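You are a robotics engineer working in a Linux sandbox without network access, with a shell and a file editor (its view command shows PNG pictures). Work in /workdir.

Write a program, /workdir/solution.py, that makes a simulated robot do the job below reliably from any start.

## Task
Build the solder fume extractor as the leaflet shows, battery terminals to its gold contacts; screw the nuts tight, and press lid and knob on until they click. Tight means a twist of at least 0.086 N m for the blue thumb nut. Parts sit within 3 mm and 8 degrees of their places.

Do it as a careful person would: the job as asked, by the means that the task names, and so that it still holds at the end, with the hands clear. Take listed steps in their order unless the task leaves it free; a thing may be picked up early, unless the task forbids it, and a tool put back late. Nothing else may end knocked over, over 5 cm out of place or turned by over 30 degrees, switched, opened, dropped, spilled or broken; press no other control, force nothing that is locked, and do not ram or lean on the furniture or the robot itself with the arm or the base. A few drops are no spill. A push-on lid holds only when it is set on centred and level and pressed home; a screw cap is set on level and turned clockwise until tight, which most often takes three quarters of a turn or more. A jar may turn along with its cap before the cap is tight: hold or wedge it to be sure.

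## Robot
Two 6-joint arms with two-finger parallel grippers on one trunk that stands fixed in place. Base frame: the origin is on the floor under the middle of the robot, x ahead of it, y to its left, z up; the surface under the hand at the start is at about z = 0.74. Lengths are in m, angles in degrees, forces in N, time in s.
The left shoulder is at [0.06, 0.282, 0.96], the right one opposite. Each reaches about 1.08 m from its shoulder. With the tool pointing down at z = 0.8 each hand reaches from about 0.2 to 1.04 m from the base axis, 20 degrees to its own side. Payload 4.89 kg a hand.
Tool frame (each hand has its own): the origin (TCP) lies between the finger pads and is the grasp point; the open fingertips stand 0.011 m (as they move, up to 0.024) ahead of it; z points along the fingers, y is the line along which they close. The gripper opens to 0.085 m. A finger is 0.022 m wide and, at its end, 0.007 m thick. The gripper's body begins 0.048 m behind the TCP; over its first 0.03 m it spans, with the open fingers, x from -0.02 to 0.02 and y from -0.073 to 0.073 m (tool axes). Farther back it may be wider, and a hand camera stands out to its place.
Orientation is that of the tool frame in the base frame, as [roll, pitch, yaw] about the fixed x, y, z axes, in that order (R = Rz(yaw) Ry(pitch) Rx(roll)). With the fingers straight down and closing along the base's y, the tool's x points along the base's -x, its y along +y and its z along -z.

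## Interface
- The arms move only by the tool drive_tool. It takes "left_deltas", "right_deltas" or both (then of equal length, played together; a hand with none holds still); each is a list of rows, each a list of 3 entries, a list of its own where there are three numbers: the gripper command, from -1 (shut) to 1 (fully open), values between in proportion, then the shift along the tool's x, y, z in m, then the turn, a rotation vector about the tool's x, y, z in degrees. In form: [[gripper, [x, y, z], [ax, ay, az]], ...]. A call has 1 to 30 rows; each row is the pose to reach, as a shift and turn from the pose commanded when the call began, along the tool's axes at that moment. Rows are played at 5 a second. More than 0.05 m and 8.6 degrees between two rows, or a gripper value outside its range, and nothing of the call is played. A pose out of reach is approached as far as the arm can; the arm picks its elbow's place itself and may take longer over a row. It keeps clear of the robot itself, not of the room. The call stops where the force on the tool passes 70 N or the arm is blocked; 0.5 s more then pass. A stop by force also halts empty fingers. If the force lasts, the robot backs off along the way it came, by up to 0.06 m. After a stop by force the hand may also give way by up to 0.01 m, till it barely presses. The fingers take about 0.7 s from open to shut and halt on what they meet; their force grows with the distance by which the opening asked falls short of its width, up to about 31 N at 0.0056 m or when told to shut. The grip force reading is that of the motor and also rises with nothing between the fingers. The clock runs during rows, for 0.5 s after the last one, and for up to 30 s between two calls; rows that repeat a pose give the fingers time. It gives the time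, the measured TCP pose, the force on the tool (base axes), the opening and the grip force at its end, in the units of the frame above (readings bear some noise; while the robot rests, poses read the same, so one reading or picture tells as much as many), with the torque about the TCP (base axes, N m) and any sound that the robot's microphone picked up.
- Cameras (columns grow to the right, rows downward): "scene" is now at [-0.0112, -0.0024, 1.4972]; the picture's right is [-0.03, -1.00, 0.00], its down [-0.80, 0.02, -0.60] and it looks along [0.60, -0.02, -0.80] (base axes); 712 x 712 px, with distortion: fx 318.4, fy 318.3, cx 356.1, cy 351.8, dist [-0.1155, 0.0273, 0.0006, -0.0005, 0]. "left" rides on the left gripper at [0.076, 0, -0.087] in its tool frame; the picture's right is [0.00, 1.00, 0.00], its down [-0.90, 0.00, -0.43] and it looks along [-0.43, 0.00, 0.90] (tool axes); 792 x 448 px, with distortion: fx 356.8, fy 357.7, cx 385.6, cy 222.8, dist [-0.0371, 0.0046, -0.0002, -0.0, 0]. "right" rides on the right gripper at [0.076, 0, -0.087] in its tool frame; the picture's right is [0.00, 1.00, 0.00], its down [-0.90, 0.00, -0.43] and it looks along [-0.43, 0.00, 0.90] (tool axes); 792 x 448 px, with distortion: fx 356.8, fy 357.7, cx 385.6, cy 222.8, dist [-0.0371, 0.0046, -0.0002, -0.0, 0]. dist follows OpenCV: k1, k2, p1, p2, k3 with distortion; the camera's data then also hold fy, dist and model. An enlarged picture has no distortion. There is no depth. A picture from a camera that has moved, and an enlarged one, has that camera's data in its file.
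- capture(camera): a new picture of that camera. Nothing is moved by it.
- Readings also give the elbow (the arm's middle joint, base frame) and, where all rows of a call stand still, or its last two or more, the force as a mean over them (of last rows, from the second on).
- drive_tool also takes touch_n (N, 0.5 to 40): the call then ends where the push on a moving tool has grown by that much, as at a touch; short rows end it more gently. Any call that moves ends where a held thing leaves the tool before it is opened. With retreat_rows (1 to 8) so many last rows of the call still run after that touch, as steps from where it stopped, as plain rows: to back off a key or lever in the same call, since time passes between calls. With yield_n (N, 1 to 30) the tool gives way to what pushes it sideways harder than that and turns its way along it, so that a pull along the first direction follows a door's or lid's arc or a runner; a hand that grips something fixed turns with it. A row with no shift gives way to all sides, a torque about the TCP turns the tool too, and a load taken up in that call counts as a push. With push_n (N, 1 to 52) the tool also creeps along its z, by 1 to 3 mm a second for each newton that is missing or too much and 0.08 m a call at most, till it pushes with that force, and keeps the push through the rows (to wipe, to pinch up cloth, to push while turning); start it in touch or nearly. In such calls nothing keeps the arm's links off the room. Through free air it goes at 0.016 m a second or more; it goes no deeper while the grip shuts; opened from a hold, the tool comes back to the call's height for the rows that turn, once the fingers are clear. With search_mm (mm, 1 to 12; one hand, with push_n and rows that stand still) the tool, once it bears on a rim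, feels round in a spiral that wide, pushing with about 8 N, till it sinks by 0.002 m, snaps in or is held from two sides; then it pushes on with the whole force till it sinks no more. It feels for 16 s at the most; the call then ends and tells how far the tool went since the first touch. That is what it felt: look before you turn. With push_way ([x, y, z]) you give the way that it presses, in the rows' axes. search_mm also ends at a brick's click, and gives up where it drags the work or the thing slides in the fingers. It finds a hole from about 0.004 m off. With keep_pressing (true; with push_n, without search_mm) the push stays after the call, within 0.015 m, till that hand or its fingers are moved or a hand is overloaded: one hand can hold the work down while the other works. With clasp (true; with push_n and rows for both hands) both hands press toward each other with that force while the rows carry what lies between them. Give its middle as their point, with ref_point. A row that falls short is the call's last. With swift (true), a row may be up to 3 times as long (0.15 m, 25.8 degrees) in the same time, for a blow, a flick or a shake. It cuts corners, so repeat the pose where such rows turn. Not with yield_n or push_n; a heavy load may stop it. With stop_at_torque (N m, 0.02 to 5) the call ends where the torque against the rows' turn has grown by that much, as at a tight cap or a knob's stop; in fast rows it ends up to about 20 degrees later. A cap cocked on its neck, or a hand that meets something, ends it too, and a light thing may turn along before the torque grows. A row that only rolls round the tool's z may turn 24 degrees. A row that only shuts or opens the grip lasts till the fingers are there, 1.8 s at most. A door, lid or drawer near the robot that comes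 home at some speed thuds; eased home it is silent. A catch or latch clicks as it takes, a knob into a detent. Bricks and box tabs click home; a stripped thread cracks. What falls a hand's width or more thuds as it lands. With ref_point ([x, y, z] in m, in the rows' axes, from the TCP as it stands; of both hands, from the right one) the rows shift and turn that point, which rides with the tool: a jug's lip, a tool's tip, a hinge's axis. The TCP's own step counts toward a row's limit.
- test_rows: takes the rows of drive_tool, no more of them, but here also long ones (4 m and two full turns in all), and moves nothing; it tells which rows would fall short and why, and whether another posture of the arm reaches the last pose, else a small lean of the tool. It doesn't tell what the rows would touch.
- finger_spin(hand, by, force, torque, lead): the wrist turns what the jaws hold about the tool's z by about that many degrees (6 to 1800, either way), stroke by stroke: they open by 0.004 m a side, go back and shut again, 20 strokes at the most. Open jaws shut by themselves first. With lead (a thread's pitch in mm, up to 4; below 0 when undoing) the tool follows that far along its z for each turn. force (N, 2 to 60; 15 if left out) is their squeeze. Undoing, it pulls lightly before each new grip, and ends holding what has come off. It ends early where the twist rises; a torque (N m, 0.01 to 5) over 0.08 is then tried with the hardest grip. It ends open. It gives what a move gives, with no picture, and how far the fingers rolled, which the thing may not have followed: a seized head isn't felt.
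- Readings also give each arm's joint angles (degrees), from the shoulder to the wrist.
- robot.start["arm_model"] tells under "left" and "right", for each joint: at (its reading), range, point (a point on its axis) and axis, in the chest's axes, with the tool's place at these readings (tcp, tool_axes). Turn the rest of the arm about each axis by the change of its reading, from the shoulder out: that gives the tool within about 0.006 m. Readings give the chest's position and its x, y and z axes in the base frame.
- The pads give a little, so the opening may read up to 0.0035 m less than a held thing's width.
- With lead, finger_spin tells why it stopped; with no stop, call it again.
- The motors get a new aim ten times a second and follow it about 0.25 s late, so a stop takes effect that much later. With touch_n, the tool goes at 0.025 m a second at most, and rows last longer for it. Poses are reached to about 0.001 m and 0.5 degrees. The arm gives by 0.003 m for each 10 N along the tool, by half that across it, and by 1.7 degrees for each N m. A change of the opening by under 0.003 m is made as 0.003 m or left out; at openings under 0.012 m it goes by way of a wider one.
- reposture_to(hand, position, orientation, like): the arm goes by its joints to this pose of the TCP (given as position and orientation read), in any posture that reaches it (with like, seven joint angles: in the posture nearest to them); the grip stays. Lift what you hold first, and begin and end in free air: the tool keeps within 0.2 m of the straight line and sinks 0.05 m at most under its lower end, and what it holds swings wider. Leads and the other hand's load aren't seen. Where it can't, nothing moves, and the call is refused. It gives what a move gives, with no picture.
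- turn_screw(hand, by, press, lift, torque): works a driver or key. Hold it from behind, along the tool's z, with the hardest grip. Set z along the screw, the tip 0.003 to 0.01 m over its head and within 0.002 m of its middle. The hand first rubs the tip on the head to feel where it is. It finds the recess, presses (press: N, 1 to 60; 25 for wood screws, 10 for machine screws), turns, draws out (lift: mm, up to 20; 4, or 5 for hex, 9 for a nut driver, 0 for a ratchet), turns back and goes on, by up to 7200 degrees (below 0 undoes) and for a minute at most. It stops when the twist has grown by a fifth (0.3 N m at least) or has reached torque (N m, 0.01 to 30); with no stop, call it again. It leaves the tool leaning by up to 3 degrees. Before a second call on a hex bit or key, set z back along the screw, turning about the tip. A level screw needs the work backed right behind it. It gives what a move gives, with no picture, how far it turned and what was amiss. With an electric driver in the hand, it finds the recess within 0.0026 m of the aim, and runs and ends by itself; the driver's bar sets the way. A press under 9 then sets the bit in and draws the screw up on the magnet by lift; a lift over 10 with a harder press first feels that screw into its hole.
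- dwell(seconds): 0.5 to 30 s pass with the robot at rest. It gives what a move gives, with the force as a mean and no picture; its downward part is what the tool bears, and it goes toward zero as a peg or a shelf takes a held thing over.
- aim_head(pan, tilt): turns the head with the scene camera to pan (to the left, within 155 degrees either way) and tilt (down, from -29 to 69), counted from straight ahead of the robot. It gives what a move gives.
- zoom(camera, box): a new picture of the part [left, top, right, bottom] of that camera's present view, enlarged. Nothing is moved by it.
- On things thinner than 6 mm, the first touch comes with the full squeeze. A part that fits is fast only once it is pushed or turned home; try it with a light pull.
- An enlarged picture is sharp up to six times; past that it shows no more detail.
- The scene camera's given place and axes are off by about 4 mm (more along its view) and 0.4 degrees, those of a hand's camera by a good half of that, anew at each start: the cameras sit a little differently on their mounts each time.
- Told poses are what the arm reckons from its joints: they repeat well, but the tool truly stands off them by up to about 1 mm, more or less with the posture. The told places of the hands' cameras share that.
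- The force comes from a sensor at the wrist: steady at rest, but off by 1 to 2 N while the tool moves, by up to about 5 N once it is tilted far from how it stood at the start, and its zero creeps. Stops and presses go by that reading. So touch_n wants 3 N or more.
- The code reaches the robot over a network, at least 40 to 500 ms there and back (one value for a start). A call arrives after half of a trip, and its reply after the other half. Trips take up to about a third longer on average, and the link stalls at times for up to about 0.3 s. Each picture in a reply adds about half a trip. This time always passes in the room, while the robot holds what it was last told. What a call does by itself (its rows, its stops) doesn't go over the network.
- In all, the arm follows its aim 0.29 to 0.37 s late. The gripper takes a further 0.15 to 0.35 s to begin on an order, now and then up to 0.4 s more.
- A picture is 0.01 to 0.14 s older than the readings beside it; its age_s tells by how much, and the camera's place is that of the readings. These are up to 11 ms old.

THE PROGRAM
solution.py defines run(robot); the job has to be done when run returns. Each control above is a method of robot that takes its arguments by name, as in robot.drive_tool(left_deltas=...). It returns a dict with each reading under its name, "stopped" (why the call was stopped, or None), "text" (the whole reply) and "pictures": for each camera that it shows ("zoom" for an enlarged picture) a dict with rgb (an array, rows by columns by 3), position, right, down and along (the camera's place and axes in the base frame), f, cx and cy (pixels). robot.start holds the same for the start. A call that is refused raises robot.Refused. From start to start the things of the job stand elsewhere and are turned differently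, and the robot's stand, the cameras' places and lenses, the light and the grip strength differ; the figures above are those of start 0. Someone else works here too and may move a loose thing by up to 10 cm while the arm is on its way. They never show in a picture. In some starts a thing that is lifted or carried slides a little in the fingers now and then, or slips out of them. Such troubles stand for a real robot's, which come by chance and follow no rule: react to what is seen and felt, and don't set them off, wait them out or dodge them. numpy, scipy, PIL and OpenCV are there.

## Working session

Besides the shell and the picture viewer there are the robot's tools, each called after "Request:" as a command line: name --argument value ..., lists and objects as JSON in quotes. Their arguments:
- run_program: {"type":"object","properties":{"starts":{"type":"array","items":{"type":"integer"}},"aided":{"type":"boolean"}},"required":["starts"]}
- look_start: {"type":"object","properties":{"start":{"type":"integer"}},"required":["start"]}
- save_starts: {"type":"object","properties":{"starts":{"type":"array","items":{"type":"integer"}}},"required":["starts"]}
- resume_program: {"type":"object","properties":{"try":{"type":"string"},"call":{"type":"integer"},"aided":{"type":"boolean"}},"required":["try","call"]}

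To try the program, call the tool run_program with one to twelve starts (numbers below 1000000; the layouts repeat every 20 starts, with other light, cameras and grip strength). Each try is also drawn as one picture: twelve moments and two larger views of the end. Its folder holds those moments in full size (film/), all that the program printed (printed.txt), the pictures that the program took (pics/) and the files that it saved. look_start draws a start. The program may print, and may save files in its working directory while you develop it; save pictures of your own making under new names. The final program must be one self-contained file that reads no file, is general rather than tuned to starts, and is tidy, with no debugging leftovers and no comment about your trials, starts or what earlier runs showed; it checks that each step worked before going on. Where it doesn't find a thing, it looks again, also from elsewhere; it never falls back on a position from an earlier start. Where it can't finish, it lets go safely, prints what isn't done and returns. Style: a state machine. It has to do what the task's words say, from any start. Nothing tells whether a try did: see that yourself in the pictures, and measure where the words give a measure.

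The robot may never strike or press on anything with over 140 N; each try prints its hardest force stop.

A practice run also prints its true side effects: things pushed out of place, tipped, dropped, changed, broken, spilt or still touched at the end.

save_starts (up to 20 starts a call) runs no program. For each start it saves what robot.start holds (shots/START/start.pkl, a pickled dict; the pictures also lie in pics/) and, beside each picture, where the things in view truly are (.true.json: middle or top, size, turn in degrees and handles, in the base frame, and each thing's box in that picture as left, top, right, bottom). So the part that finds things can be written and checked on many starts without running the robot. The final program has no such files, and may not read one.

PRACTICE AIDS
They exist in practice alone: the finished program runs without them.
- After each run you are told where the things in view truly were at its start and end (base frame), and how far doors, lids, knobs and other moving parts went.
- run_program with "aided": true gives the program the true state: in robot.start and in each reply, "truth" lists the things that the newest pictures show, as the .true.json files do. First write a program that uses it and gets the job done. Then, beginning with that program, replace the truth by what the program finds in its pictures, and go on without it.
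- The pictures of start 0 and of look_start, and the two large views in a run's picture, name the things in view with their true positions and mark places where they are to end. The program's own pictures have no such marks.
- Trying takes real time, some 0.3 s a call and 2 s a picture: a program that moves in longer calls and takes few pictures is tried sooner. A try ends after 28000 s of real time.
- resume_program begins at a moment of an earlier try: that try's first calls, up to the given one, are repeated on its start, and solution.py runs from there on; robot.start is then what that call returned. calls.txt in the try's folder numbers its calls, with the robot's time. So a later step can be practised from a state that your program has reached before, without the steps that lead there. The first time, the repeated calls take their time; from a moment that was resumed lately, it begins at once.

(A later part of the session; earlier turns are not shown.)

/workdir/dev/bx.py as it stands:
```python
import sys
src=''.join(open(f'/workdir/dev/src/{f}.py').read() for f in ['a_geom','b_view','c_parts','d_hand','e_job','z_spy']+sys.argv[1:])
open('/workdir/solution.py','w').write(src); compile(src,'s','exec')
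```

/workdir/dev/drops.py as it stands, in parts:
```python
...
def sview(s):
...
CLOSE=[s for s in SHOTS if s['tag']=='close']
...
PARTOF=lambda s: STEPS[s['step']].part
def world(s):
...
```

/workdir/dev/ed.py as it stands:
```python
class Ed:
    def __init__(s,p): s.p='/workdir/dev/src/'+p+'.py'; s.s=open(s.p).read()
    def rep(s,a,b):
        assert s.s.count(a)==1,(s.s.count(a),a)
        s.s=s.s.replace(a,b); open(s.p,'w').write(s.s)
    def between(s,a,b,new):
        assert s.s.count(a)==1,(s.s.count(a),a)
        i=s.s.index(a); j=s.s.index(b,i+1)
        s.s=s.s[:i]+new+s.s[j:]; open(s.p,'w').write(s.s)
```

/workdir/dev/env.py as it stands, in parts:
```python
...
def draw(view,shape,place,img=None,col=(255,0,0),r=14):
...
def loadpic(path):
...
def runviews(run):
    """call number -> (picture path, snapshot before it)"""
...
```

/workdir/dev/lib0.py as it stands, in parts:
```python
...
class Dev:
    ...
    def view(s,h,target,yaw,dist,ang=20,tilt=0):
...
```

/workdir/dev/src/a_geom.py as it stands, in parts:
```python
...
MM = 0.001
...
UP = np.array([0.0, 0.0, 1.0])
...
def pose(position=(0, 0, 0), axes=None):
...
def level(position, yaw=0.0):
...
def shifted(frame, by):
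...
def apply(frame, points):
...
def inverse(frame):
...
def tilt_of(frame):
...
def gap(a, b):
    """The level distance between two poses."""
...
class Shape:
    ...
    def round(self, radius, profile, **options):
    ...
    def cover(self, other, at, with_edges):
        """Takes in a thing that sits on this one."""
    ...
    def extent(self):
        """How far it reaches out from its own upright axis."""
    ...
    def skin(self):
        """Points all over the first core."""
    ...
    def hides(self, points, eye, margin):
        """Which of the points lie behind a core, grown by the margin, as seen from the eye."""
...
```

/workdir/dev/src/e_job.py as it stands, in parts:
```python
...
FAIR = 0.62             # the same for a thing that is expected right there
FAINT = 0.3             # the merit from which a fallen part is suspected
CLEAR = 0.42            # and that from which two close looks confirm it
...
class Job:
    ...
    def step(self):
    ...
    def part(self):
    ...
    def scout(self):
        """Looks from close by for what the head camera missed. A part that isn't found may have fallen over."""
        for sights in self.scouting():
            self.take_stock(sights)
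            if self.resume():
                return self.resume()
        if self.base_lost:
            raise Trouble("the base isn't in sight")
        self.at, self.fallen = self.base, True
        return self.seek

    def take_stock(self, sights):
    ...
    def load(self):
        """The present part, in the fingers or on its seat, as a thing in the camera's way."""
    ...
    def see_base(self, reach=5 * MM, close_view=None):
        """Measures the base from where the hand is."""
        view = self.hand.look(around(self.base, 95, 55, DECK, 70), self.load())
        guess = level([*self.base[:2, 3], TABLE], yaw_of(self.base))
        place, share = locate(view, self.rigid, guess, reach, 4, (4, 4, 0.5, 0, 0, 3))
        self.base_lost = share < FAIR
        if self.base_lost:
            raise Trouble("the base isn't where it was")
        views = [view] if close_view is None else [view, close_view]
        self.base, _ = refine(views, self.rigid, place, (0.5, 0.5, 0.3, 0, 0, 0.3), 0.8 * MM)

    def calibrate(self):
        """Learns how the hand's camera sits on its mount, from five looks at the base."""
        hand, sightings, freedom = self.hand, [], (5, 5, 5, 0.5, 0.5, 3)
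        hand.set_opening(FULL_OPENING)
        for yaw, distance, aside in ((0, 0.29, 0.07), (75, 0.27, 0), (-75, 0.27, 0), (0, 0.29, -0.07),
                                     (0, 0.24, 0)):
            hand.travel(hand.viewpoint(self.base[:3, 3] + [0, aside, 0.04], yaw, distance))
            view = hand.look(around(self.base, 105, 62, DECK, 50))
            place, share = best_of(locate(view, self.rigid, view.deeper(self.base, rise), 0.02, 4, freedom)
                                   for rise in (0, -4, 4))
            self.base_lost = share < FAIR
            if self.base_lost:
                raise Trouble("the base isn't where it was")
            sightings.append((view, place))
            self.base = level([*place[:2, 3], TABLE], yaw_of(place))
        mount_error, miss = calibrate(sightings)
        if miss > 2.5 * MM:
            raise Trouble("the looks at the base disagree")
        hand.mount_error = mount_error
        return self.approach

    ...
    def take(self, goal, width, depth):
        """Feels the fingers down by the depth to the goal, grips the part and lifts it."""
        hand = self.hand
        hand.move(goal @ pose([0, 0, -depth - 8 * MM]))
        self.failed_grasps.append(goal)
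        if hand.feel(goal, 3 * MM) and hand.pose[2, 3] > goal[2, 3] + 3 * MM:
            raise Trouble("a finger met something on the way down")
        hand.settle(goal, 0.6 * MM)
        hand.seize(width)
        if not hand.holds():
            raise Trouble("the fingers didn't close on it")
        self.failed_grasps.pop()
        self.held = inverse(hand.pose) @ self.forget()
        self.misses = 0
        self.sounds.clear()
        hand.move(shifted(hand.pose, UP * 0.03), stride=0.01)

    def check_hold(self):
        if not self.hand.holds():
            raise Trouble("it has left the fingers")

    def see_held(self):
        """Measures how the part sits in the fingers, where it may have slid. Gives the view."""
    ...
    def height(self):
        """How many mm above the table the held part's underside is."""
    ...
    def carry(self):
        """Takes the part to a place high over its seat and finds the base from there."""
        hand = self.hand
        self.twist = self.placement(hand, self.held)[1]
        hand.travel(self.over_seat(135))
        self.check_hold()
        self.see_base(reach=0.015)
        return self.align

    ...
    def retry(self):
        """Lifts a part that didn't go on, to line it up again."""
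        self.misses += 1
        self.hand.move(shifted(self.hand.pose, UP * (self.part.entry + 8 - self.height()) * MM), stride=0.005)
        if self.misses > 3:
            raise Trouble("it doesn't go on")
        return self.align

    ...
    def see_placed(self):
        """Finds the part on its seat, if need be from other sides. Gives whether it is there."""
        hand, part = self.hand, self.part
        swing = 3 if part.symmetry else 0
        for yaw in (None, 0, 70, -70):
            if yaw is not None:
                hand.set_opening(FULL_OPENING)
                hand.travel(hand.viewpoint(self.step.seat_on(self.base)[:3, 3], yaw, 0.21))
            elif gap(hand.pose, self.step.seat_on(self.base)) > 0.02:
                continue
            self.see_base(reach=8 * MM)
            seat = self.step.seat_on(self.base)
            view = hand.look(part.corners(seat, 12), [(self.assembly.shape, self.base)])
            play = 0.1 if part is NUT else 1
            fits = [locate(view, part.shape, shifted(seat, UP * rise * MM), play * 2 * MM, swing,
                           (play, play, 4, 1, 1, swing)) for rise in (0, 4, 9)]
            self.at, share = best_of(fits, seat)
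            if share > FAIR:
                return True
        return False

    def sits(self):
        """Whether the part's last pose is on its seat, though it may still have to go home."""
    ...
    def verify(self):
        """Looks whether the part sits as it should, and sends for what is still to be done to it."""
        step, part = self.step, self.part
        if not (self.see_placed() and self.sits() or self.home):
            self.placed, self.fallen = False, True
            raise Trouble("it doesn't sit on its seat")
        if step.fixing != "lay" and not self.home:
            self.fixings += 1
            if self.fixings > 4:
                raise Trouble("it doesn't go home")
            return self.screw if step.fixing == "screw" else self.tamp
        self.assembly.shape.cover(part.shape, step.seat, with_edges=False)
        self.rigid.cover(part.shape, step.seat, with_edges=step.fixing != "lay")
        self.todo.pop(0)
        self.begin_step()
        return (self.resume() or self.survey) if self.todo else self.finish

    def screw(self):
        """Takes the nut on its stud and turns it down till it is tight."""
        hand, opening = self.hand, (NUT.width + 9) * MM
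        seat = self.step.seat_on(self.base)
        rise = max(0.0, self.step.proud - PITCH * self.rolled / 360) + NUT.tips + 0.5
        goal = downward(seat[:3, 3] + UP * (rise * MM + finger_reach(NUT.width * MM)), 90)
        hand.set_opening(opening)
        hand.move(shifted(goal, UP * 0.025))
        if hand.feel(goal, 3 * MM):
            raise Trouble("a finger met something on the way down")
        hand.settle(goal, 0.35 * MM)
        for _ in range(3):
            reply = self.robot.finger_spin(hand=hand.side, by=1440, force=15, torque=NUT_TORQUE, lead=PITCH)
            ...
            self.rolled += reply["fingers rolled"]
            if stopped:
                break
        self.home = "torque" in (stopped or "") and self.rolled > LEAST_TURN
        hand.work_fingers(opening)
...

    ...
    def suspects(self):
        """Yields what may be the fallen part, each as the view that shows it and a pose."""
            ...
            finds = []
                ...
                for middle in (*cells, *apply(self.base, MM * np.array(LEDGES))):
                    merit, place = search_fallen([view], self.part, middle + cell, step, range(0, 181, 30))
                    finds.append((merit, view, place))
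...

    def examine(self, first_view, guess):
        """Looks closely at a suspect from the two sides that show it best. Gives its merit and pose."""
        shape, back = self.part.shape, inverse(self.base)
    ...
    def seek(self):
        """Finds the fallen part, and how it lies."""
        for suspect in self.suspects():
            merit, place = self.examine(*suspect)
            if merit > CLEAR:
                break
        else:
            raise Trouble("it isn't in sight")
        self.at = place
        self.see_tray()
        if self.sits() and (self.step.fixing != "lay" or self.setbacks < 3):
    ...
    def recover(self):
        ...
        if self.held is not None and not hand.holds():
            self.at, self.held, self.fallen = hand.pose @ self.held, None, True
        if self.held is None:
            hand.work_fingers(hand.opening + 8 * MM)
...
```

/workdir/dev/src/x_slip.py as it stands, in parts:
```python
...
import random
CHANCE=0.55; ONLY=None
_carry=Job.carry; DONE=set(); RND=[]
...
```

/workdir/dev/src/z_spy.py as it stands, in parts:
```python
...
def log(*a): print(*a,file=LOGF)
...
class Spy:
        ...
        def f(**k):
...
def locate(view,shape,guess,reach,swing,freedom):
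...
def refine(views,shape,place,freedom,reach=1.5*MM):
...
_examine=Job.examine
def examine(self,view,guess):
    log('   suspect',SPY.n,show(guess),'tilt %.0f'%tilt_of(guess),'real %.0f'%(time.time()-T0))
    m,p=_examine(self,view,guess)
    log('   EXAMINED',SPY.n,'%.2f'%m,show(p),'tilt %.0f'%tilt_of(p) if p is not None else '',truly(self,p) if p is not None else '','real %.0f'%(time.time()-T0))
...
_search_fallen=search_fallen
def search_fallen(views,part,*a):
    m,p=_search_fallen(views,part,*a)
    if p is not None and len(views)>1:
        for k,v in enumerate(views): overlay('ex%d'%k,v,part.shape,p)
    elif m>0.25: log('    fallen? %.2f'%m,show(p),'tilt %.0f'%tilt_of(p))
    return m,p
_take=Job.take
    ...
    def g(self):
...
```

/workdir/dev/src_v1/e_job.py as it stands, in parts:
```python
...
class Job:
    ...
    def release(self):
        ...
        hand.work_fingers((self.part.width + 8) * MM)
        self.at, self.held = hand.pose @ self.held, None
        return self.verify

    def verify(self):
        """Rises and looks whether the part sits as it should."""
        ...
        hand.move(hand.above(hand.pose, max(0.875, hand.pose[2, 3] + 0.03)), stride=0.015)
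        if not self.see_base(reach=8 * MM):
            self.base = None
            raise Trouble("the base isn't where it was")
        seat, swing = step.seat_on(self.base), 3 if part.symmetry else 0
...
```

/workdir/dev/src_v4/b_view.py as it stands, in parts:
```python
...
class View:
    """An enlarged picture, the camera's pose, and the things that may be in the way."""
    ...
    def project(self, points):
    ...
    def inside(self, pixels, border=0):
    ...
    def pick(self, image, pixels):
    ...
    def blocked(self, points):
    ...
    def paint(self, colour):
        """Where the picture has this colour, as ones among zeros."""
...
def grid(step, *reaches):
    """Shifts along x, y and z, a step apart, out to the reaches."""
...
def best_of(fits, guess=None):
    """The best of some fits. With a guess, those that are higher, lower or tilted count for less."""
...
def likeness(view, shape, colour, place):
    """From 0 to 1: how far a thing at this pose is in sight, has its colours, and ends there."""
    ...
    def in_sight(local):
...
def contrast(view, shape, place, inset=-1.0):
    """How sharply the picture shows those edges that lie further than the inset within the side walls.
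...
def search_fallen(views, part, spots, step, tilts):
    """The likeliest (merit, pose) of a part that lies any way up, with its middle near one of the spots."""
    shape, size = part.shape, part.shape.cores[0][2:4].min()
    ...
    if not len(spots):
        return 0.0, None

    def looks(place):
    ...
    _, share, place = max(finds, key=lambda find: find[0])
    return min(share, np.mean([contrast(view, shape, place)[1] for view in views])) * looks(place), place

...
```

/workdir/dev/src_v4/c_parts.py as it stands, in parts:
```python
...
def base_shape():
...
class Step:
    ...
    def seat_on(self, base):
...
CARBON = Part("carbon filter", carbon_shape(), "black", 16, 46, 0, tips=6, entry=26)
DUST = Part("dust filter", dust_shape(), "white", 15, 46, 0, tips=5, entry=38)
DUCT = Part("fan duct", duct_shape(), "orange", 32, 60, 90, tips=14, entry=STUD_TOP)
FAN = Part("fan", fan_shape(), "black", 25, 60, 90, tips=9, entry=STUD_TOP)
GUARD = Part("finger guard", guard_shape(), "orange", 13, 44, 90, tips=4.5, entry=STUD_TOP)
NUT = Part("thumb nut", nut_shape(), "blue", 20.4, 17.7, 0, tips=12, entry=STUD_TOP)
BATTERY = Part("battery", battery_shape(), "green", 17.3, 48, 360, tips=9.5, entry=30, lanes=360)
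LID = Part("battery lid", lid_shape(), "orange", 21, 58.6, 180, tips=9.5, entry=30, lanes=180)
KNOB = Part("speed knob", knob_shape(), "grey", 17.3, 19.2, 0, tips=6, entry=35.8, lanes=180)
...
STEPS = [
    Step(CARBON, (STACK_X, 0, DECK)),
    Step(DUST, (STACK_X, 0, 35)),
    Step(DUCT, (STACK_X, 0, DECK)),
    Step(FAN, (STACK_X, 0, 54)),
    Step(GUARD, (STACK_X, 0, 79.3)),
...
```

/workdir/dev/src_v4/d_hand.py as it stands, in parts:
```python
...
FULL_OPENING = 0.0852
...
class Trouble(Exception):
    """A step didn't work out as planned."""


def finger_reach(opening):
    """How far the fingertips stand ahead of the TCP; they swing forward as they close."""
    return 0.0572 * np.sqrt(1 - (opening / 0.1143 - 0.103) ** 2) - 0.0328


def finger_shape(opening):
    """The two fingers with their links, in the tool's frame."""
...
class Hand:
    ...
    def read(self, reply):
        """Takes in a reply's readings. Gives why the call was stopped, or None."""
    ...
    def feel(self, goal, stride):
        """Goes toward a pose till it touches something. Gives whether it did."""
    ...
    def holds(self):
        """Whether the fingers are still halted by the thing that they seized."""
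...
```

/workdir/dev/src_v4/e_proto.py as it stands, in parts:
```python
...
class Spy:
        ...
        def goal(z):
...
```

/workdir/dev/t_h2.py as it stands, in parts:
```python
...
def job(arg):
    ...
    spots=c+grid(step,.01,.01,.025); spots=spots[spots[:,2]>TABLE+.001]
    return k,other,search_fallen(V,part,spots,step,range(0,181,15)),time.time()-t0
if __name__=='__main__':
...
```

```bash
cd /workdir/runs/017_start80; ls pics | wc -l; ls pics | grep png | tr '\n' ' ' | cut -c1-900; echo; grep -n "zoom" calls.txt | sed -n '95,125p'
```

```text
292
000_left.png 000_right.png 000_scene.png 002_left.png 004_right.png 009_scene.png 010_zoom.png 011_zoom.png 012_zoom.png 013_zoom.png 016_zoom.png 018_zoom.png 021_zoom.png 023_zoom.png 026_zoom.png 028_zoom.png 031_zoom.png 039_zoom.png 043_zoom.png 044_zoom.png 056_zoom.png 057_zoom.png 060_zoom.png 062_zoom.png 070_zoom.png 073_zoom.png 074_zoom.png 086_zoom.png 087_zoom.png 091_zoom.png 094_zoom.png 096_zoom.png 099_zoom.png 101_zoom.png 103_zoom.png 106_zoom.png 113_zoom.png 116_zoom.png 117_zoom.png 130_zoom.png 131_zoom.png 133_zoom.png 135_zoom.png 142_zoom.png 146_zoom.png 147_zoom.png 160_zoom.png 161_zoom.png 163_zoom.png 166_zoom.png 171_scene.png 172_zoom.png 173_zoom.png 174_zoom.png 175_zoom.png 178_zoom.png 180_zoom.png 192_zoom.png 195_zoom.png 197_zoom.png 198_zoom.png 201_zoom.png 202_zoom.png 204_zoom.png 206_zoom.png 213_zoom.png 216_zoom.png 217_zoom.png 229_zoom.pn

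328:328 1137.9 s zoom
330:330 1142.2 s zoom
332:332 1146.0 s zoom
333:333 1164.4 s zoom
346:346 1205.1 s zoom
348:348 1208.9 s zoom
350:350 1212.7 s zoom
351:351 1233.3 s zoom
353:353 1239.2 s zoom
360:360 1250.7 s zoom
363:363 1254.7 s zoom
364:364 1255.1 s zoom
374:374 1268.8 s zoom
375:375 1269.5 s zoom
387:387 1438.3 s zoom
388:388 1439.0 s zoom
391:391 1447.0 s zoom
393:393 1451.8 s zoom
399:399 1462.5 s zoom
402:402 1469.2 s zoom
403:403 1469.7 s zoom
412:412 1483.1 s zoom
413:413 1483.8 s zoom
415:415 1487.4 s zoom
417:417 1492.2 s zoom
423:423 1503.6 s zoom
426:426 1510.2 s zoom
427:427 1510.6 s zoom
440:440 1530.6 s zoom
441:441 1531.5 s zoom
443:443 1535.7 s zoom
```

```bash
cd /workdir/runs/017_start80; python3 - <<'EOF'
import cv2,glob,json,numpy as np
fs=[f for f in sorted(glob.glob('pics/*_zoom.json')) if 'true' not in f and json.load(open(f))['position'][0]<0.3 and json.load(open(f))['position'][2]<1.2]
print(fs)
fs=[f.replace('json','png') for f in fs][:3]
ims=[cv2.resize(cv2.imread(f),(600,340)) for f in (fs+['f332_ex0.jpg','f314_ex0.jpg','f482_see_held.jpg']*2)[:6]]
cv2.imwrite('/workdir/dev/v/m.png',np.vstack([np.hstack(ims[i:i+2]) for i in (0,2,4)]))
EOF
```

```text
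['pics/372_zoom.json', 'pics/374_zoom.json', 'pics/376_zoom.json', 'pics/377_zoom.json', 'pics/391_zoom.json', 'pics/393_zoom.json']
```

View /workdir/dev/v/m.png

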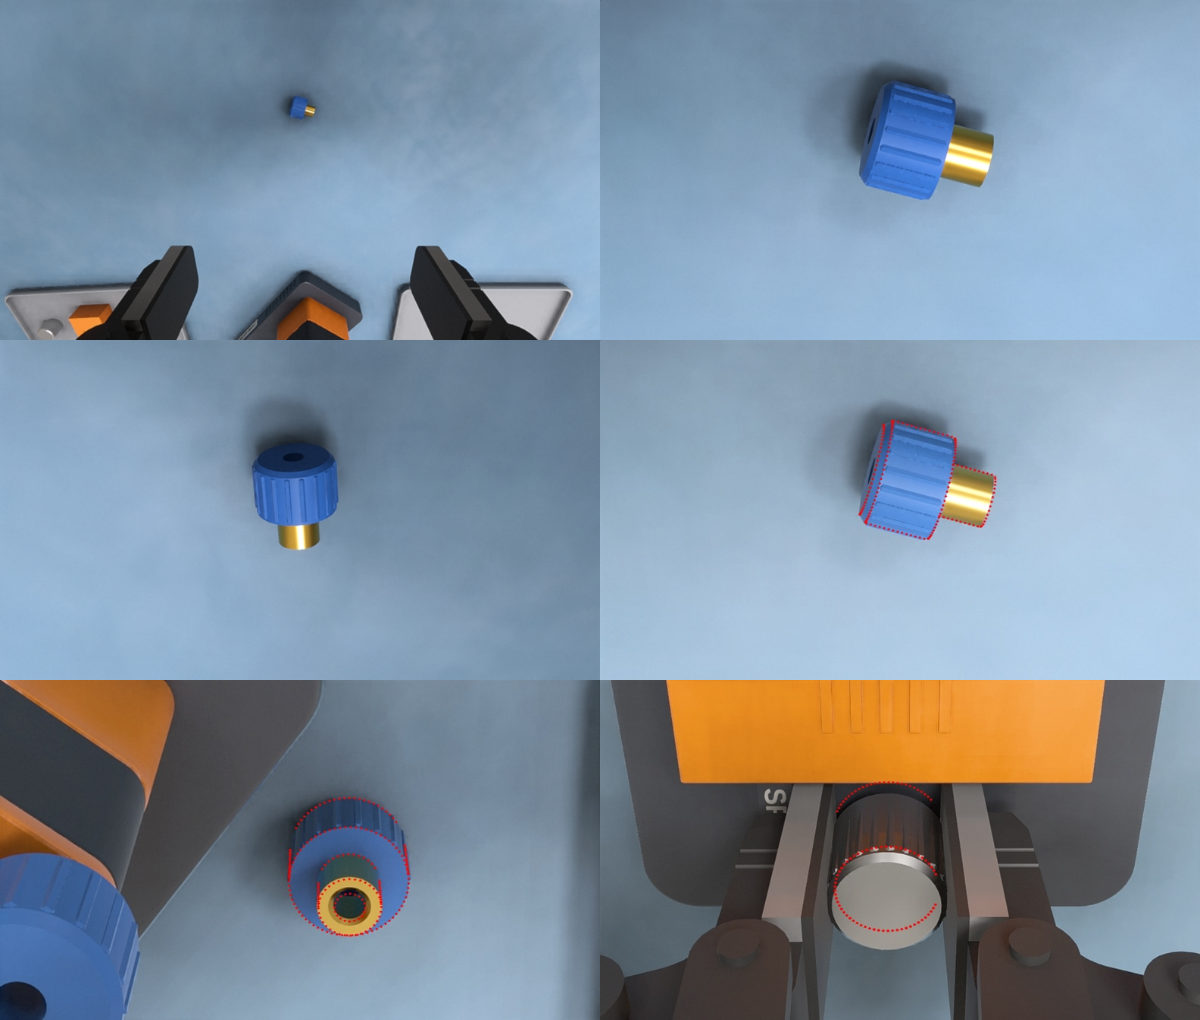

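```bash
cd /workdir/dev; cat > e9.py <<'EOF'
from ed import Ed
h=Ed('d_hand')
h.rep('''    if not part.symmetry:
        place = place @ level(0, np.degrees(np.arctan2(place[2, 1], place[2, 0])))
    for face, spin, lean in product(Rotation.create_group("O").as_matrix(),
                                    range(0, 1 if part.symmetry else 90, 15), range(-20, 71, 5)):
''','''    spins = [0] if part.symmetry else np.arange(0, 90, 15) - np.degrees(np.arctan2(place[2, 1], place[2, 0]))
    for face, spin, lean in product(Rotation.create_group("O").as_matrix(), spins, range(-20, 71, 5)):
''')
e=Ed('e_job')
e.rep('''        """Measures how the part sits in the fingers, where it may have slid. Gives the view."""''','''        """Measures how the part sits in the fingers, where it may have slid. Gives the view, or None."""''')
e.rep('''            raise Trouble("it doesn't sit in the fingers as it should")
        self.held''','''            return None
        self.held''')
e.rep('''            self.see_base(close_view=self.see_held())
''','''            close_view = self.see_held()
            if close_view is None:
                raise Trouble("it doesn't sit in the fingers as it should")
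            self.see_base(close_view=close_view)
''')
e.rep('''        if not self.home:
            self.see_held()
        return self.release if self.home or self.height() < self.part.entry - 3 else self.retry
''','''        if not self.home and self.see_held() and self.height() > self.part.entry - 3:
            return self.retry
        return self.release
''')
EOF
python3 e9.py; cat env.py | head -30; python3 - <<'EOF'
import glob,json,cv2,numpy as np
for d in sorted(glob.glob('/workdir/shots/*'),key=lambda s:int(s.split('/')[-1]))[:20]:
    f=glob.glob(d+'/pics/*scene.png')[0]; J=json.load(open(f[:-3]+'json')); im=cv2.imread(f).astype(float)
    T=json.load(open(f[:-3]+'true.json')); T=T if isinstance(T,list) else T.get('things') or list(T.values())[0]
    b=[t for t in T if t['name']=='extractor base'][0]['centre']
    R=np.array([J['right'],J['down'],J['along']]); xs=np.arange(0.0,0.45,0.002)
    P=np.stack([xs,0*xs,0*xs+.74],1)-J['position']
    K=np.array([[J['f'],0,J['cx']],[0,J.get('fy',J['f']),J['cy']],[0,0,1.]])
    px=cv2.projectPoints(P@R.T,np.zeros(3),np.zeros(3),K,np.array(J['dist']))[0][:,0]
    c=np.array([im[int(min(v,711)),int(u)] for u,v in px]); g=np.linalg.norm(c[2:]-c[:-2],axis=1)
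    print(d.split('/')[-1],'edge %.3f base x %.3f diff %.3f'%(xs[g.argmax()+1],b[0],b[0]-xs[g.argmax()+1]))
EOF
```

```text
import sys,pickle,glob,time,os,json
from PIL import Image
for f in ('a_geom','b_view','c_parts','d_hand'):
    exec(compile(open(f'/workdir/dev/src/{f}.py').read(),f'/workdir/dev/src/{f}.py','exec'))
from mont import montage
TRUE={'base':'extractor base','carbon filter':'carbon filter','dust filter':'dust filter','fan duct':'fan duct','fan':'extractor fan','finger guard':'finger guard','battery':'nine volt battery','battery lid':'battery lid','speed knob':'speed knob','thumb nut':'blue thumb nut'}
def draw(view,shape,place,img=None,col=(255,0,0),r=14):
    img=(255*(view.rgb/255.)**0.75).astype(np.uint8) if img is None else img
    pts=view.edges(shape,place)[0]
    for u,v in view.project(pts): cv2.circle(img,(int(u*16),int(v*16)),r,col,-1,cv2.LINE_AA,4)
    return img
def show(p): return '%s %s'%(np.round(p[:3,3]*1000,1),np.round(turn_of(p[:3,:3]),1))
np.set_printoptions(suppress=True,linewidth=200)
def loadpic(path):
    d=json.load(open(path[:-4]+'.json')); d['rgb']=np.array(Image.open(path).convert('RGB')); return d
def zooms(run): return sorted(glob.glob(f'/workdir/runs/{run}/pics/*_zoom.png'),key=lambda p:int(os.path.basename(p).split('_')[0]))

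def runviews(run):
    """call number -> (picture path, snapshot before it)"""
    calls=[int(l.split()[0]) for l in open(f'/workdir/runs/{run}/calls.txt') if l.split()[-1]=='zoom']
    S={k:pickle.loads(v) for k,v in pickle.load(open(f'/workdir/runs/{run}/snaps.pkl','rb')).items()}
    out={}
    for c,p in zip(calls,zooms(run)):
        k=max(k for k in S if k<c); out[c]=(p,S[k])
    return out
def handview(p,S,opening=None,held=None):
    h=S['hands'][S['side']=='right']
    v=View(loadpic(p),h['mount_error']); tool=v.told@inverse(h['mount'])
    st=STEPS[len(STEPS)-S['todo']]
    op=(st.part.width*MM if S['d']['held'] is not None else (h['grip']+1)/2*FULL_OPENING)
0 edge 0.188 base x 0.570 diff 0.382
1 edge 0.200 base x 0.566 diff 0.366
2 edge 0.300 base x 0.666 diff 0.366
3 edge 0.194 base x 0.610 diff 0.416
4 edge 0.194 base x 0.627 diff 0.433
5 edge 0.192 base x 0.555 diff 0.363
6 edge 0.202 base x 0.569 diff 0.367
7 edge 0.252 base x 0.620 diff 0.368
8 edge 0.204 base x 0.638 diff 0.434
9 edge 0.246 base x 0.660 diff 0.414
10 edge 0.248 base x 0.648 diff 0.400
11 edge 0.252 base x 0.663 diff 0.411
12 edge 0.248 base x 0.641 diff 0.393
13 edge 0.248 base x 0.644 diff 0.396
14 edge 0.192 base x 0.619 diff 0.427
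15 edge 0.192 base x 0.581 diff 0.389
16 edge 0.200 base x 0.586 diff 0.386
17 edge 0.242 base x 0.611 diff 0.369
18 edge 0.304 base x 0.707 diff 0.403
19 edge 0.198 base x 0.574 diff 0.376
```

```bash
cd /workdir/dev; cat > t_h3.py <<'EOF'
exec(open('drops.py').read())
P=[(CLOSE[i],CLOSE[i+1]) for i in range(0,len(CLOSE),2)]
res={k:r for k,o,r,dt in pickle.load(open('v/h2.pkl','rb')) if not o}
print([(k,A['t']['tilt'],round(res[k][0],2)) for k,(A,B) in enumerate(P) if PARTOF(A) is BATTERY])
ims=[]
for k in (4,35,99,5,26,97):
    for S in P[k]:
        v=sview(S); im=draw(v,PARTOF(S).shape,res[k][1]); ims.append(cv2.resize(im,(400,226)))
cv2.imwrite('v/m.png',np.vstack([np.hstack(ims[i:i+4]) for i in (0,4,8)])[...,::-1])
EOF
OMP_NUM_THREADS=1 python3 t_h3.py
```

```text
[(4, 90, np.float64(0.12)), (10, 90, np.float64(0.8)), (22, 0, np.float64(0.84)), (35, 90, np.float64(0.38)), (45, 0, np.float64(0.91)), (55, 0, np.float64(0.84)), (64, 180, np.float64(0.79)), (71, 180, np.float64(0.81)), (82, 90, np.float64(0.61)), (93, 0, np.float64(0.83)), (99, 90, np.float64(0.59))]
```

View /workdir/dev/v/m.png

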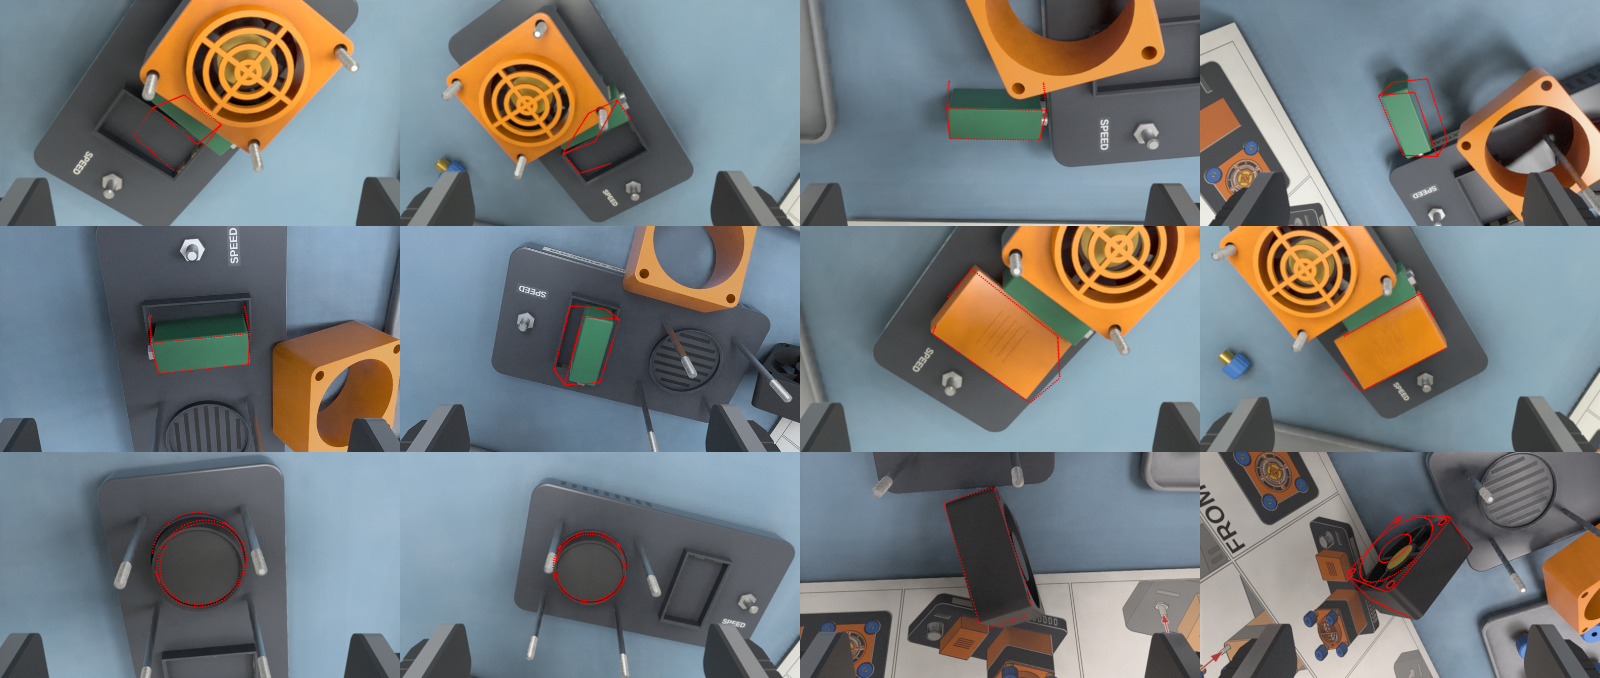

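```bash
cd /workdir/dev; cat > t_h4.py <<'EOF'
exec(open('drops.py').read())
P=[(CLOSE[i],CLOSE[i+1]) for i in range(0,len(CLOSE),2)]
NAMES={p.name:p for p in (CARBON,DUST,DUCT,FAN,GUARD,NUT,BATTERY,LID,KNOB)}
ims=[]
for k,tl in ((35,90),(99,90),(97,90),(26,0),(37,0),(5,15)):
    A,B=P[k]; part=PARTOF(A); V=[sview(A),sview(B)]; shape=part.shape
    for v in V: v.blockers+=world(A)+[(NAMES[n].shape,q) for n,q in A['loose']]
    c=np.array(A['t']['centre']); step=max(1.5*MM,part.shape.extent()/12)
    spots=c+grid(step,.004,.004,.004)
    m,p=search_fallen(V,part,spots,step,[tl])
    print(k,part.name,A['t']['size'],'%.2f'%m,'d %.1f'%(1000*np.linalg.norm(apply(p,UP*part.height/2*MM)-c)),'tilt %.0f'%tilt_of(p),'share %.2f'%refine(V,shape,p,(1,1,1,1,1,1))[1],[round(likeness(v,shape,part.colour,p),2) for v in V],[np.round(contrast(v,shape,p)[1],2) for v in V])
    for v in V: ims.append(cv2.resize(draw(v,shape,p),(400,226)))
cv2.imwrite('v/m.png',np.vstack([np.hstack(ims[i:i+4]) for i in (0,4,8)])[...,::-1])
EOF
OMP_NUM_THREADS=1 python3 t_h4.py
```

```text
35 battery [0.026, 0.048, 0.017] 0.37 d 0.6 tilt 90 share 0.59 [0.84, 0.4] [np.float64(0.57), np.float64(0.75)]
99 battery [0.026, 0.048, 0.017] 0.62 d 1.0 tilt 89 share 0.84 [1.0, 0.51] [np.float64(0.84), np.float64(0.8)]
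97 fan [0.06, 0.06, 0.025] 0.35 d 6.1 tilt 89 share 0.61 [0.49, 1.0] [np.float64(0.27), np.float64(0.67)]
26 carbon filter [0.046, 0.046, 0.016] 0.30 d 4.8 tilt 5 share 0.72 [0.4, 0.43] [np.float64(0.69), np.float64(0.83)]
37 carbon filter [0.046, 0.046, 0.016] 0.42 d 5.0 tilt 5 share 0.71 [0.8, 0.43] [np.float64(0.64), np.float64(0.74)]
5 battery lid [0.036, 0.059, 0.021] 0.74 d 0.6 tilt 15 share 0.74 [1.0, 1.0] [np.float64(0.95), np.float64(0.94)]
```

View /workdir/dev/v/m.png

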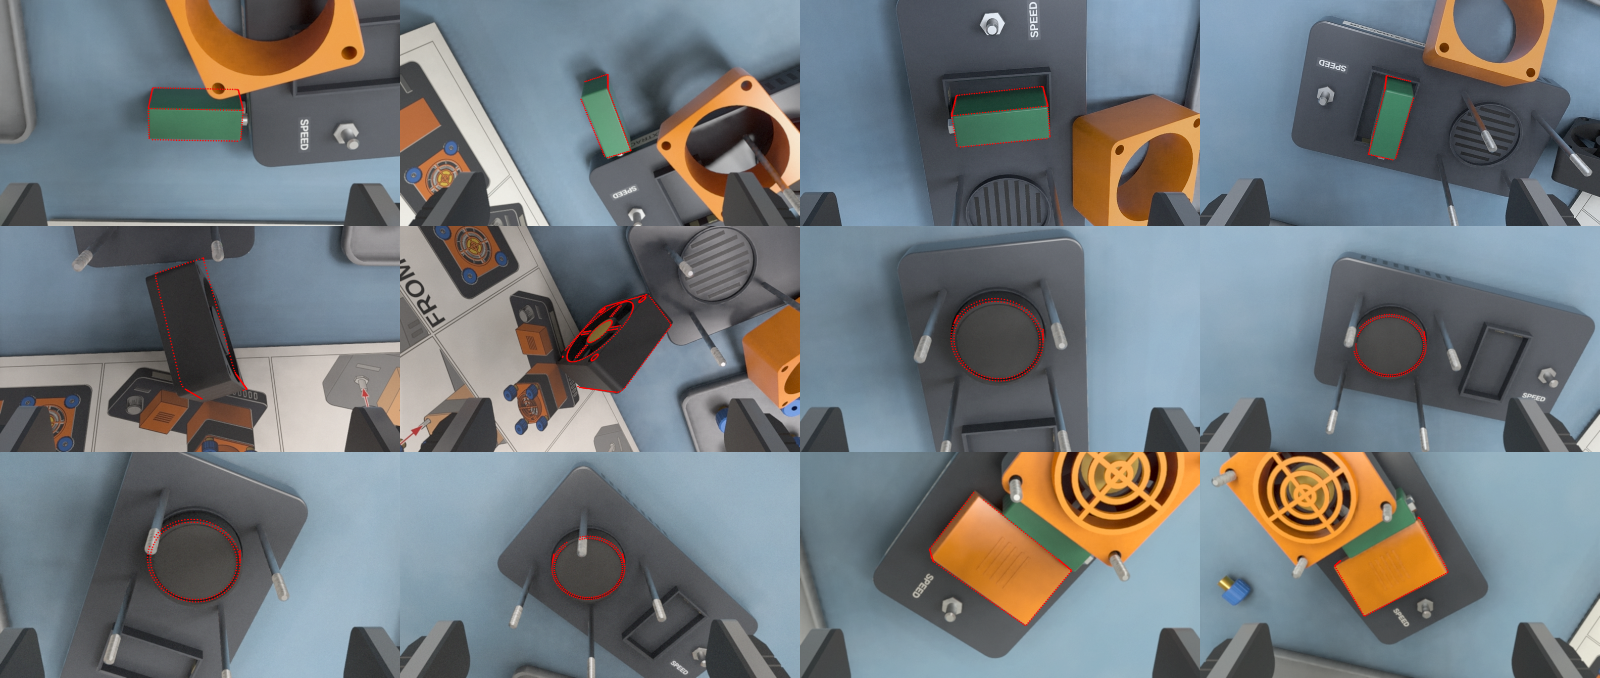

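```bash
cd /workdir/dev; sed -n 30,60p env.py; cat > t_p1.py <<'EOF'
exec(open('env.py').read())
from multiprocessing import Pool
def job(run):
    V=runviews(run); out=[]; seen=set()
    for c,(p,S) in V.items():
        if S['state']!='verify': continue
        n=len(STEPS)-S['todo']
        first=(id(S)) not in seen; seen.add(id(S))
        if not first or n==11: continue
        h=S['hands'][S['side']=='right']; v=View(loadpic(p),h['mount_error']); tool=v.told@inverse(h['mount'])
        v.blockers.append((finger_shape((h['grip']+1)/2*FULL_OPENING),tool))
        A=base_shape()
        for st in STEPS[:n+1]: A.cover(st.part.shape,st.seat,False)
        base=S['d']['base']; v.blockers.append((A,base))
        st=STEPS[n+1]; part=st.part; seat=st.seat_on(base); swing=3 if part.symmetry else 0; play=0.1 if part is NUT else 1
        fits=[locate(v,part.shape,shifted(seat,UP*r*MM),play*2*MM,swing,(play,play,4,1,1,swing)) for r in (0,4,9)]
        pl,sh=best_of(fits,seat)
        out.append((part.name,round(sh,2),round((inverse(seat)@pl)[2,3]*1000,1)))
    return out
if __name__=='__main__':
    runs=[os.path.basename(d) for d in sorted(glob.glob('/workdir/runs/012_*'))]
    with Pool(2) as pool: res=sum(pool.map(job,runs,1),[])
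    for n in dict.fromkeys(r[0] for r in res): print(n,sorted([r[1:] for r in res if r[0]==n])[::-1][:6])
EOF
OMP_NUM_THREADS=1 python3 t_p1.py; grep -h "see_placed" /workdir/runs/012_*/log.txt | wc -l
```

```text
    op=(st.part.width*MM if S['d']['held'] is not None else (h['grip']+1)/2*FULL_OPENING)
    v.blockers.append((finger_shape(op),tool))
    if S['d']['held'] is not None: v.blockers.append((st.part.shape,tool@S['d']['held']))
    return v,tool
def assembly(S,edges=True):
    sh=base_shape()
    for st in STEPS[:len(STEPS)-S['todo']]: sh.cover(st.part.shape,st.seat,edges or st.fixing=='screw')
    return sh
dust filter [(0.69, np.float64(1.4)), (0.67, np.float64(3.8)), (0.66, np.float64(1.2)), (0.65, np.float64(-0.4)), (0.65, np.float64(-4.0)), (0.64, np.float64(3.1))]
fan duct [(0.49, np.float64(-0.1)), (0.48, np.float64(0.0)), (0.48, np.float64(-1.4)), (0.47, np.float64(1.3)), (0.45, np.float64(1.0)), (0.44, np.float64(3.8))]
fan [(0.46, np.float64(0.5)), (0.45, np.float64(0.9)), (0.44, np.float64(-1.8)), (0.43, np.float64(3.1)), (0.4, np.float64(3.7)), (0.39, np.float64(-0.3))]
finger guard [(0.55, np.float64(1.1)), (0.54, np.float64(0.5)), (0.54, np.float64(0.5)), (0.48, np.float64(-1.7)), (0.46, np.float64(1.4)), (0.46, np.float64(-1.4))]
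thumb nut [(0.56, np.float64(-0.4)), (0.53, np.float64(3.7)), (0.5, np.float64(0.0)), (0.49, np.float64(9.3)), (0.49, np.float64(3.7)), (0.49, np.float64(-0.5))]
battery [(0.83, np.float64(-0.3)), (0.81, np.float64(8.1)), (0.81, np.float64(3.8)), (0.79, np.float64(6.7)), (0.78, np.float64(3.4)), (0.77, np.float64(1.2))]
battery lid [(0.66, np.float64(-0.9)), (0.65, np.float64(3.8)), (0.65, np.float64(1.5)), (0.63, np.float64(-0.4)), (0.61, np.float64(2.8)), (0.61, np.float64(-0.9))]
speed knob [(0.63, np.float64(2.1)), (0.57, np.float64(4.4)), (0.51, np.float64(-2.7)), (0.5, np.float64(1.0)), (0.44, np.float64(-0.4)), (0.39, np.float64(-0.0))]
624
```

```bash
cd /workdir/dev; cat > e10.py <<'EOF'
from ed import Ed
b=Ed('b_view')
b.rep('''    def in_sight(local):
        points = apply(place, local[~shape.hides(local, eye, -0.4 * MM)])
        return points, view.inside(view.project(points)) & ~view.blocked(points)

    def painted(local, paint):
        points, seen = in_sight(local)
''','''    def in_sight(local, slant=0.0):
        for side in {-slant, slant}:
            local = local[~shape.hides(local, eye + UP * side * np.linalg.norm(eye), -0.4 * MM)]
        points = apply(place, local)
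        return points, view.inside(view.project(points)) & ~view.blocked(points)

    def painted(local, paint, slant=0.0):
        points, seen = in_sight(local, slant)
''')
b.rep("patches = [painted(local, paint) for","patches = [painted(local, paint, 0.25) for")
EOF
python3 e10.py; cat > t_p2.py <<'EOF'
exec(open('env.py').read())
from multiprocessing import Pool
def job(run):
    V=runviews(run); out=[]; seen=Counter()
    for c,(p,S) in V.items():
        if S['state'] not in('verify','calibrate'): continue
        n=len(STEPS)-S['todo']
        seen[id(S)]+=1; first=seen[id(S)]==1
        if S['state']=='calibrate':
            if n: continue
            n=-1; first=True
        if first and n==11: continue
        h=S['hands'][S['side']=='right']; v=View(loadpic(p),h['mount_error']); tool=v.told@inverse(h['mount'])
        v.blockers.append((finger_shape((h['grip']+1)/2*FULL_OPENING),tool))
        A=base_shape()
        for st in STEPS[:n+first]: A.cover(st.part.shape,st.seat,False)
        base=S['d']['base']
        if n<0: base=locate(v,base_shape(),base,0.02,4,(5,5,5,.5,.5,3))[0]
        v.blockers.append((A,base))
        st=STEPS[n+first]; part=st.part; seat=st.seat_on(base); swing=3 if part.symmetry else 0; play=0.1 if part is NUT else 1
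        fits=[locate(v,part.shape,shifted(seat,UP*r*MM),play*2*MM,swing,(play,play,4,1,1,swing)) for r in (0,4,9)]
        pl,sh=best_of(fits,seat)
        eye=apply(inverse(pl),v.camera[:3,3]); sk=part.shape.skin(); pts=apply(pl,sk[~part.shape.hides(sk,eye,-.4*MM)]); pts=pts[v.inside(v.project(pts))&~v.blocked(pts)]
        fill=v.pick(v.paint(part.colour),v.project(pts)).mean() if len(pts) else -1
        out.append((part.name,first,round(sh,2),round(likeness(v,part.shape,part.colour,pl),2),round(float(fill),2),round(float(contrast(v,part.shape,pl)[1]),2)))
    return out
if __name__=='__main__':
    runs=[os.path.basename(d) for d in sorted(glob.glob('/workdir/runs/012_*'))]
    with Pool(2) as pool: res=sum(pool.map(job,runs,1),[])
    for n in dict.fromkeys(r[0] for r in res):
        for absent in (False,True):
            a=np.array([r[2:] for r in res if r[0]==n and r[1]==absent])
            print('%-14s'%n,'absent ' if absent else 'present','min',a.min(0),'max',a.max(0))
EOF
OMP_NUM_THREADS=1 python3 t_p2.py
```

```text
carbon filter  present min [0.95 1.   0.43 0.78] max [0.99 1.   0.75 0.88]
carbon filter  absent  min [0.38 0.38 0.26 0.03] max [0.89 1.   1.   0.69]
dust filter    present min [1.   0.89 0.75 1.03] max [1.   0.97 0.98 1.03]
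dust filter    absent  min [0.53 0.   0.   0.33] max [0.69 0.   0.   0.49]
fan duct       present min [1.   0.9  0.62 0.99] max [1.   0.99 0.68 1.  ]
fan duct       absent  min [0.31 0.   0.   0.17] max [0.49 0.   0.   0.34]
fan            present min [0.93 0.89 0.5  0.87] max [1.   1.   0.98 0.93]
fan            absent  min [0.3  0.13 0.13 0.12] max [0.46 0.32 0.33 0.25]
finger guard   present min [0.96 0.99 0.85 0.84] max [0.99 1.   0.98 0.88]
finger guard   absent  min [0.41 0.   0.   0.14] max [0.55 0.04 0.02 0.2 ]
thumb nut      present min [0.26 0.79 0.55 0.04] max [1.   1.   0.98 0.86]
thumb nut      absent  min [ 0.    0.   -1.   -0.23] max [0.56 0.   0.   0.26]
battery        present min [0.99 1.   0.61 0.87] max [1.   1.   0.77 0.94]
battery        absent  min [ 0.2   0.    0.   -0.01] max [0.83 0.   0.   0.7 ]
battery lid    present min [0.96 1.   0.89 0.99] max [1.   1.   1.   1.02]
battery lid    absent  min [0.44 0.   0.   0.27] max [0.66 0.   0.   0.39]
speed knob     present min [0.94 0.74 0.31 0.68] max [1.   1.   0.67 0.89]
speed knob     absent  min [ 0.26  0.23  0.1  -0.02] max [0.63 1.   0.88 0.25]
```

```bash
cd /workdir/dev; cat > e11.py <<'EOF'
from ed import Ed
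h=Ed('d_hand')
h.rep('''    """A step didn't work out as planned."""

''','''    """A step didn't work out as planned."""


def expect(fact, otherwise):
    if not fact:
        raise Trouble(otherwise)

''')
h.rep('''            if stopped:
                raise Trouble(f"the {self.side} hand was stopped: {stopped}")
''','''            expect(not stopped, f"the {self.side} hand was stopped: {stopped}")
''')
e=Ed('e_job')
e.rep('''        if self.base_lost:
            raise Trouble("the base isn't in sight")
''','''        expect(not self.base_lost, "the base isn't in sight")
''')
e.rep('''"""Measures the base from where the hand is."""''','''"""Measures the base from where the hand is. Gives whether it is there."""''')
e.rep('''        if self.base_lost:
            raise Trouble("the base isn't where it was")
        views = [view] if close_view is None else [view, close_view]
        self.base, _ = refine(views, self.rigid, place, (0.5, 0.5, 0.3, 0, 0, 0.3), 0.8 * MM)
''','''        if not self.base_lost:
            views = [view] if close_view is None else [view, close_view]
            self.base, _ = refine(views, self.rigid, place, (0.5, 0.5, 0.3, 0, 0, 0.3), 0.8 * MM)
        return not self.base_lost
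''')
e.rep('''            if self.base_lost:
                raise Trouble("the base isn't where it was")
''','''            expect(not self.base_lost, "the base isn't where it was")
''')
e.rep('''        if miss > 2.5 * MM:
            raise Trouble("the looks at the base disagree")
''','''        expect(miss < 2.5 * MM, "the looks at the base disagree")
''')
e.rep('''        if hand.feel(goal, 3 * MM) and hand.pose[2, 3] > goal[2, 3] + 3 * MM:
            raise Trouble("a finger met something on the way down")
''','''        hand.feel(goal, 3 * MM)
        expect(hand.pose[2, 3] < goal[2, 3] + 3 * MM, "a finger met something on the way down")
''')
e.rep('''        if not hand.holds():
            raise Trouble("the fingers didn't close on it")
''','''        expect(hand.holds(), "the fingers didn't close on it")
''')
e.rep('''        if not self.hand.holds():
            raise Trouble("it has left the fingers")
''','''        expect(self.hand.holds(), "it has left the fingers")
''')
e.rep('''        self.see_base(reach=0.015)
''','''        expect(self.see_base(reach=0.015), "the base isn't where it was")
''')
e.rep('''            if close_view is None:
                raise Trouble("it doesn't sit in the fingers as it should")
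            self.see_base(close_view=close_view)
''','''            expect(close_view, "it doesn't sit in the fingers as it should")
            expect(self.see_base(close_view=close_view), "the base isn't where it was")
''')
e.rep('''        if self.misses > 3:
            raise Trouble("it doesn't go on")
''','''        expect(self.misses <= 3, "it doesn't go on")
''')
e.rep('''            self.see_base(reach=8 * MM)
            seat''','''            if not self.see_base(reach=8 * MM):
                continue
            seat''')
e.rep('''            if share > FAIR:
                return True''','''            if share > FAIR and likeness(view, part.shape, part.colour, self.at) > FAINT:
                return True''')
e.rep('''        if not (self.see_placed() and self.sits() or self.home):
            self.placed, self.fallen = False, True
            raise Trouble("it doesn't sit on its seat")
''','''        self.placed = self.see_placed() and self.sits() or self.home
        self.fallen = not self.placed
        expect(self.placed, "it doesn't sit on its seat")
''')
e.rep('''            if self.fixings > 4:
                raise Trouble("it doesn't go home")
''','''            expect(self.fixings <= 4, "it doesn't go home")
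''')
e.rep('''        if hand.feel(goal, 3 * MM):
            raise Trouble("a finger met something on the way down")
''','''        expect(not hand.feel(goal, 3 * MM), "a finger met something on the way down")
''')
e.rep('''            self.at, self.held, self.fallen = hand.pose @ self.held, None, True
''','''            self.at, self.held = hand.pose @ self.held, None
            self.placed = gap(self.at, self.step.seat_on(self.base)) < 5 * MM
            self.fallen = not self.placed
''')
e.rep('''        for suspect in self.suspects():
            merit, place = self.examine(*suspect)
            if merit > CLEAR:
                break
        else:
            raise Trouble("it isn't in sight")
        self.at = place
''','''        place, merit = None, 0.0
        for view, guess in self.suspects():
            place, merit = best_of([(place, merit), self.examine(view, guess)])
            if merit > CLEAR:
                break
        expect(merit > FAINT, "it isn't in sight")
        self.at = place
''')
e.rep("merit, place = search_fallen([view]","place, merit = search_fallen([view]")
e.rep("Gives its merit and pose.","Gives its pose and merit.")
b=Ed('b_view')
b.rep('"""The likeliest (merit, pose) of a part that lies any way up, with its middle near one of the spots."""','"""The likeliest pose of a part that lies any way up about one of the spots, and its merit."""')
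b.rep("return 0.0, None","return None, 0.0")
b.rep("    return min(share, np.mean([contrast(view, shape, place)[1] for view in views])) * looks(place), place","    return place, min(share, np.mean([contrast(view, shape, place)[1] for view in views])) * looks(place)")
z=Ed('z_spy')
z.rep("m,p=_examine(self,view,guess)","p,m=_examine(self,view,guess)")
z.rep("""(time.time()-T0))
    return m,p""","""(time.time()-T0))
    return p,m""")
z.rep("m,p=_search_fallen(","p,m=_search_fallen(")
z.rep("""%tilt_of(p))
    return m,p""","""%tilt_of(p))
    return p,m""")
z.rep("elif m>0.25:","elif m>0.3:")
EOF
python3 e11.py; sed -i 's/return k,other,search_fallen(V,part,spots,step,range(0,181,15)),/return k,other,search_fallen(V,part,spots,step,range(0,181,15))[::-1],/' t_h2.py; sed -i 's/CHANCE=0.55/CHANCE=0.7/' src/x_slip.py; python3 bx.py x_slip; cat > sumdrop.py <<'EOF'
import sys,glob,re
for d in sorted(glob.glob(f'/workdir/runs/{sys.argv[1]}_*')):
    print('==',d.split('/')[-1])
    for l in open(d+'/log.txt'):
        l=l.rstrip()
        if l.startswith(('DROP','END','SCOUT','RETRY','TAMP')): print(l[:90])
        elif l.startswith('  !!') : print(l[:120])
        elif 'EXAMINED' in l: print('  ',re.sub(r'\] \[.*?\] tilt','] tilt',l.strip())[:130])
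        elif l.startswith('   take'): print('  ',re.sub(r'\[.*\] slant','slant',l.strip()))
EOF
```

```text
(no output)
```

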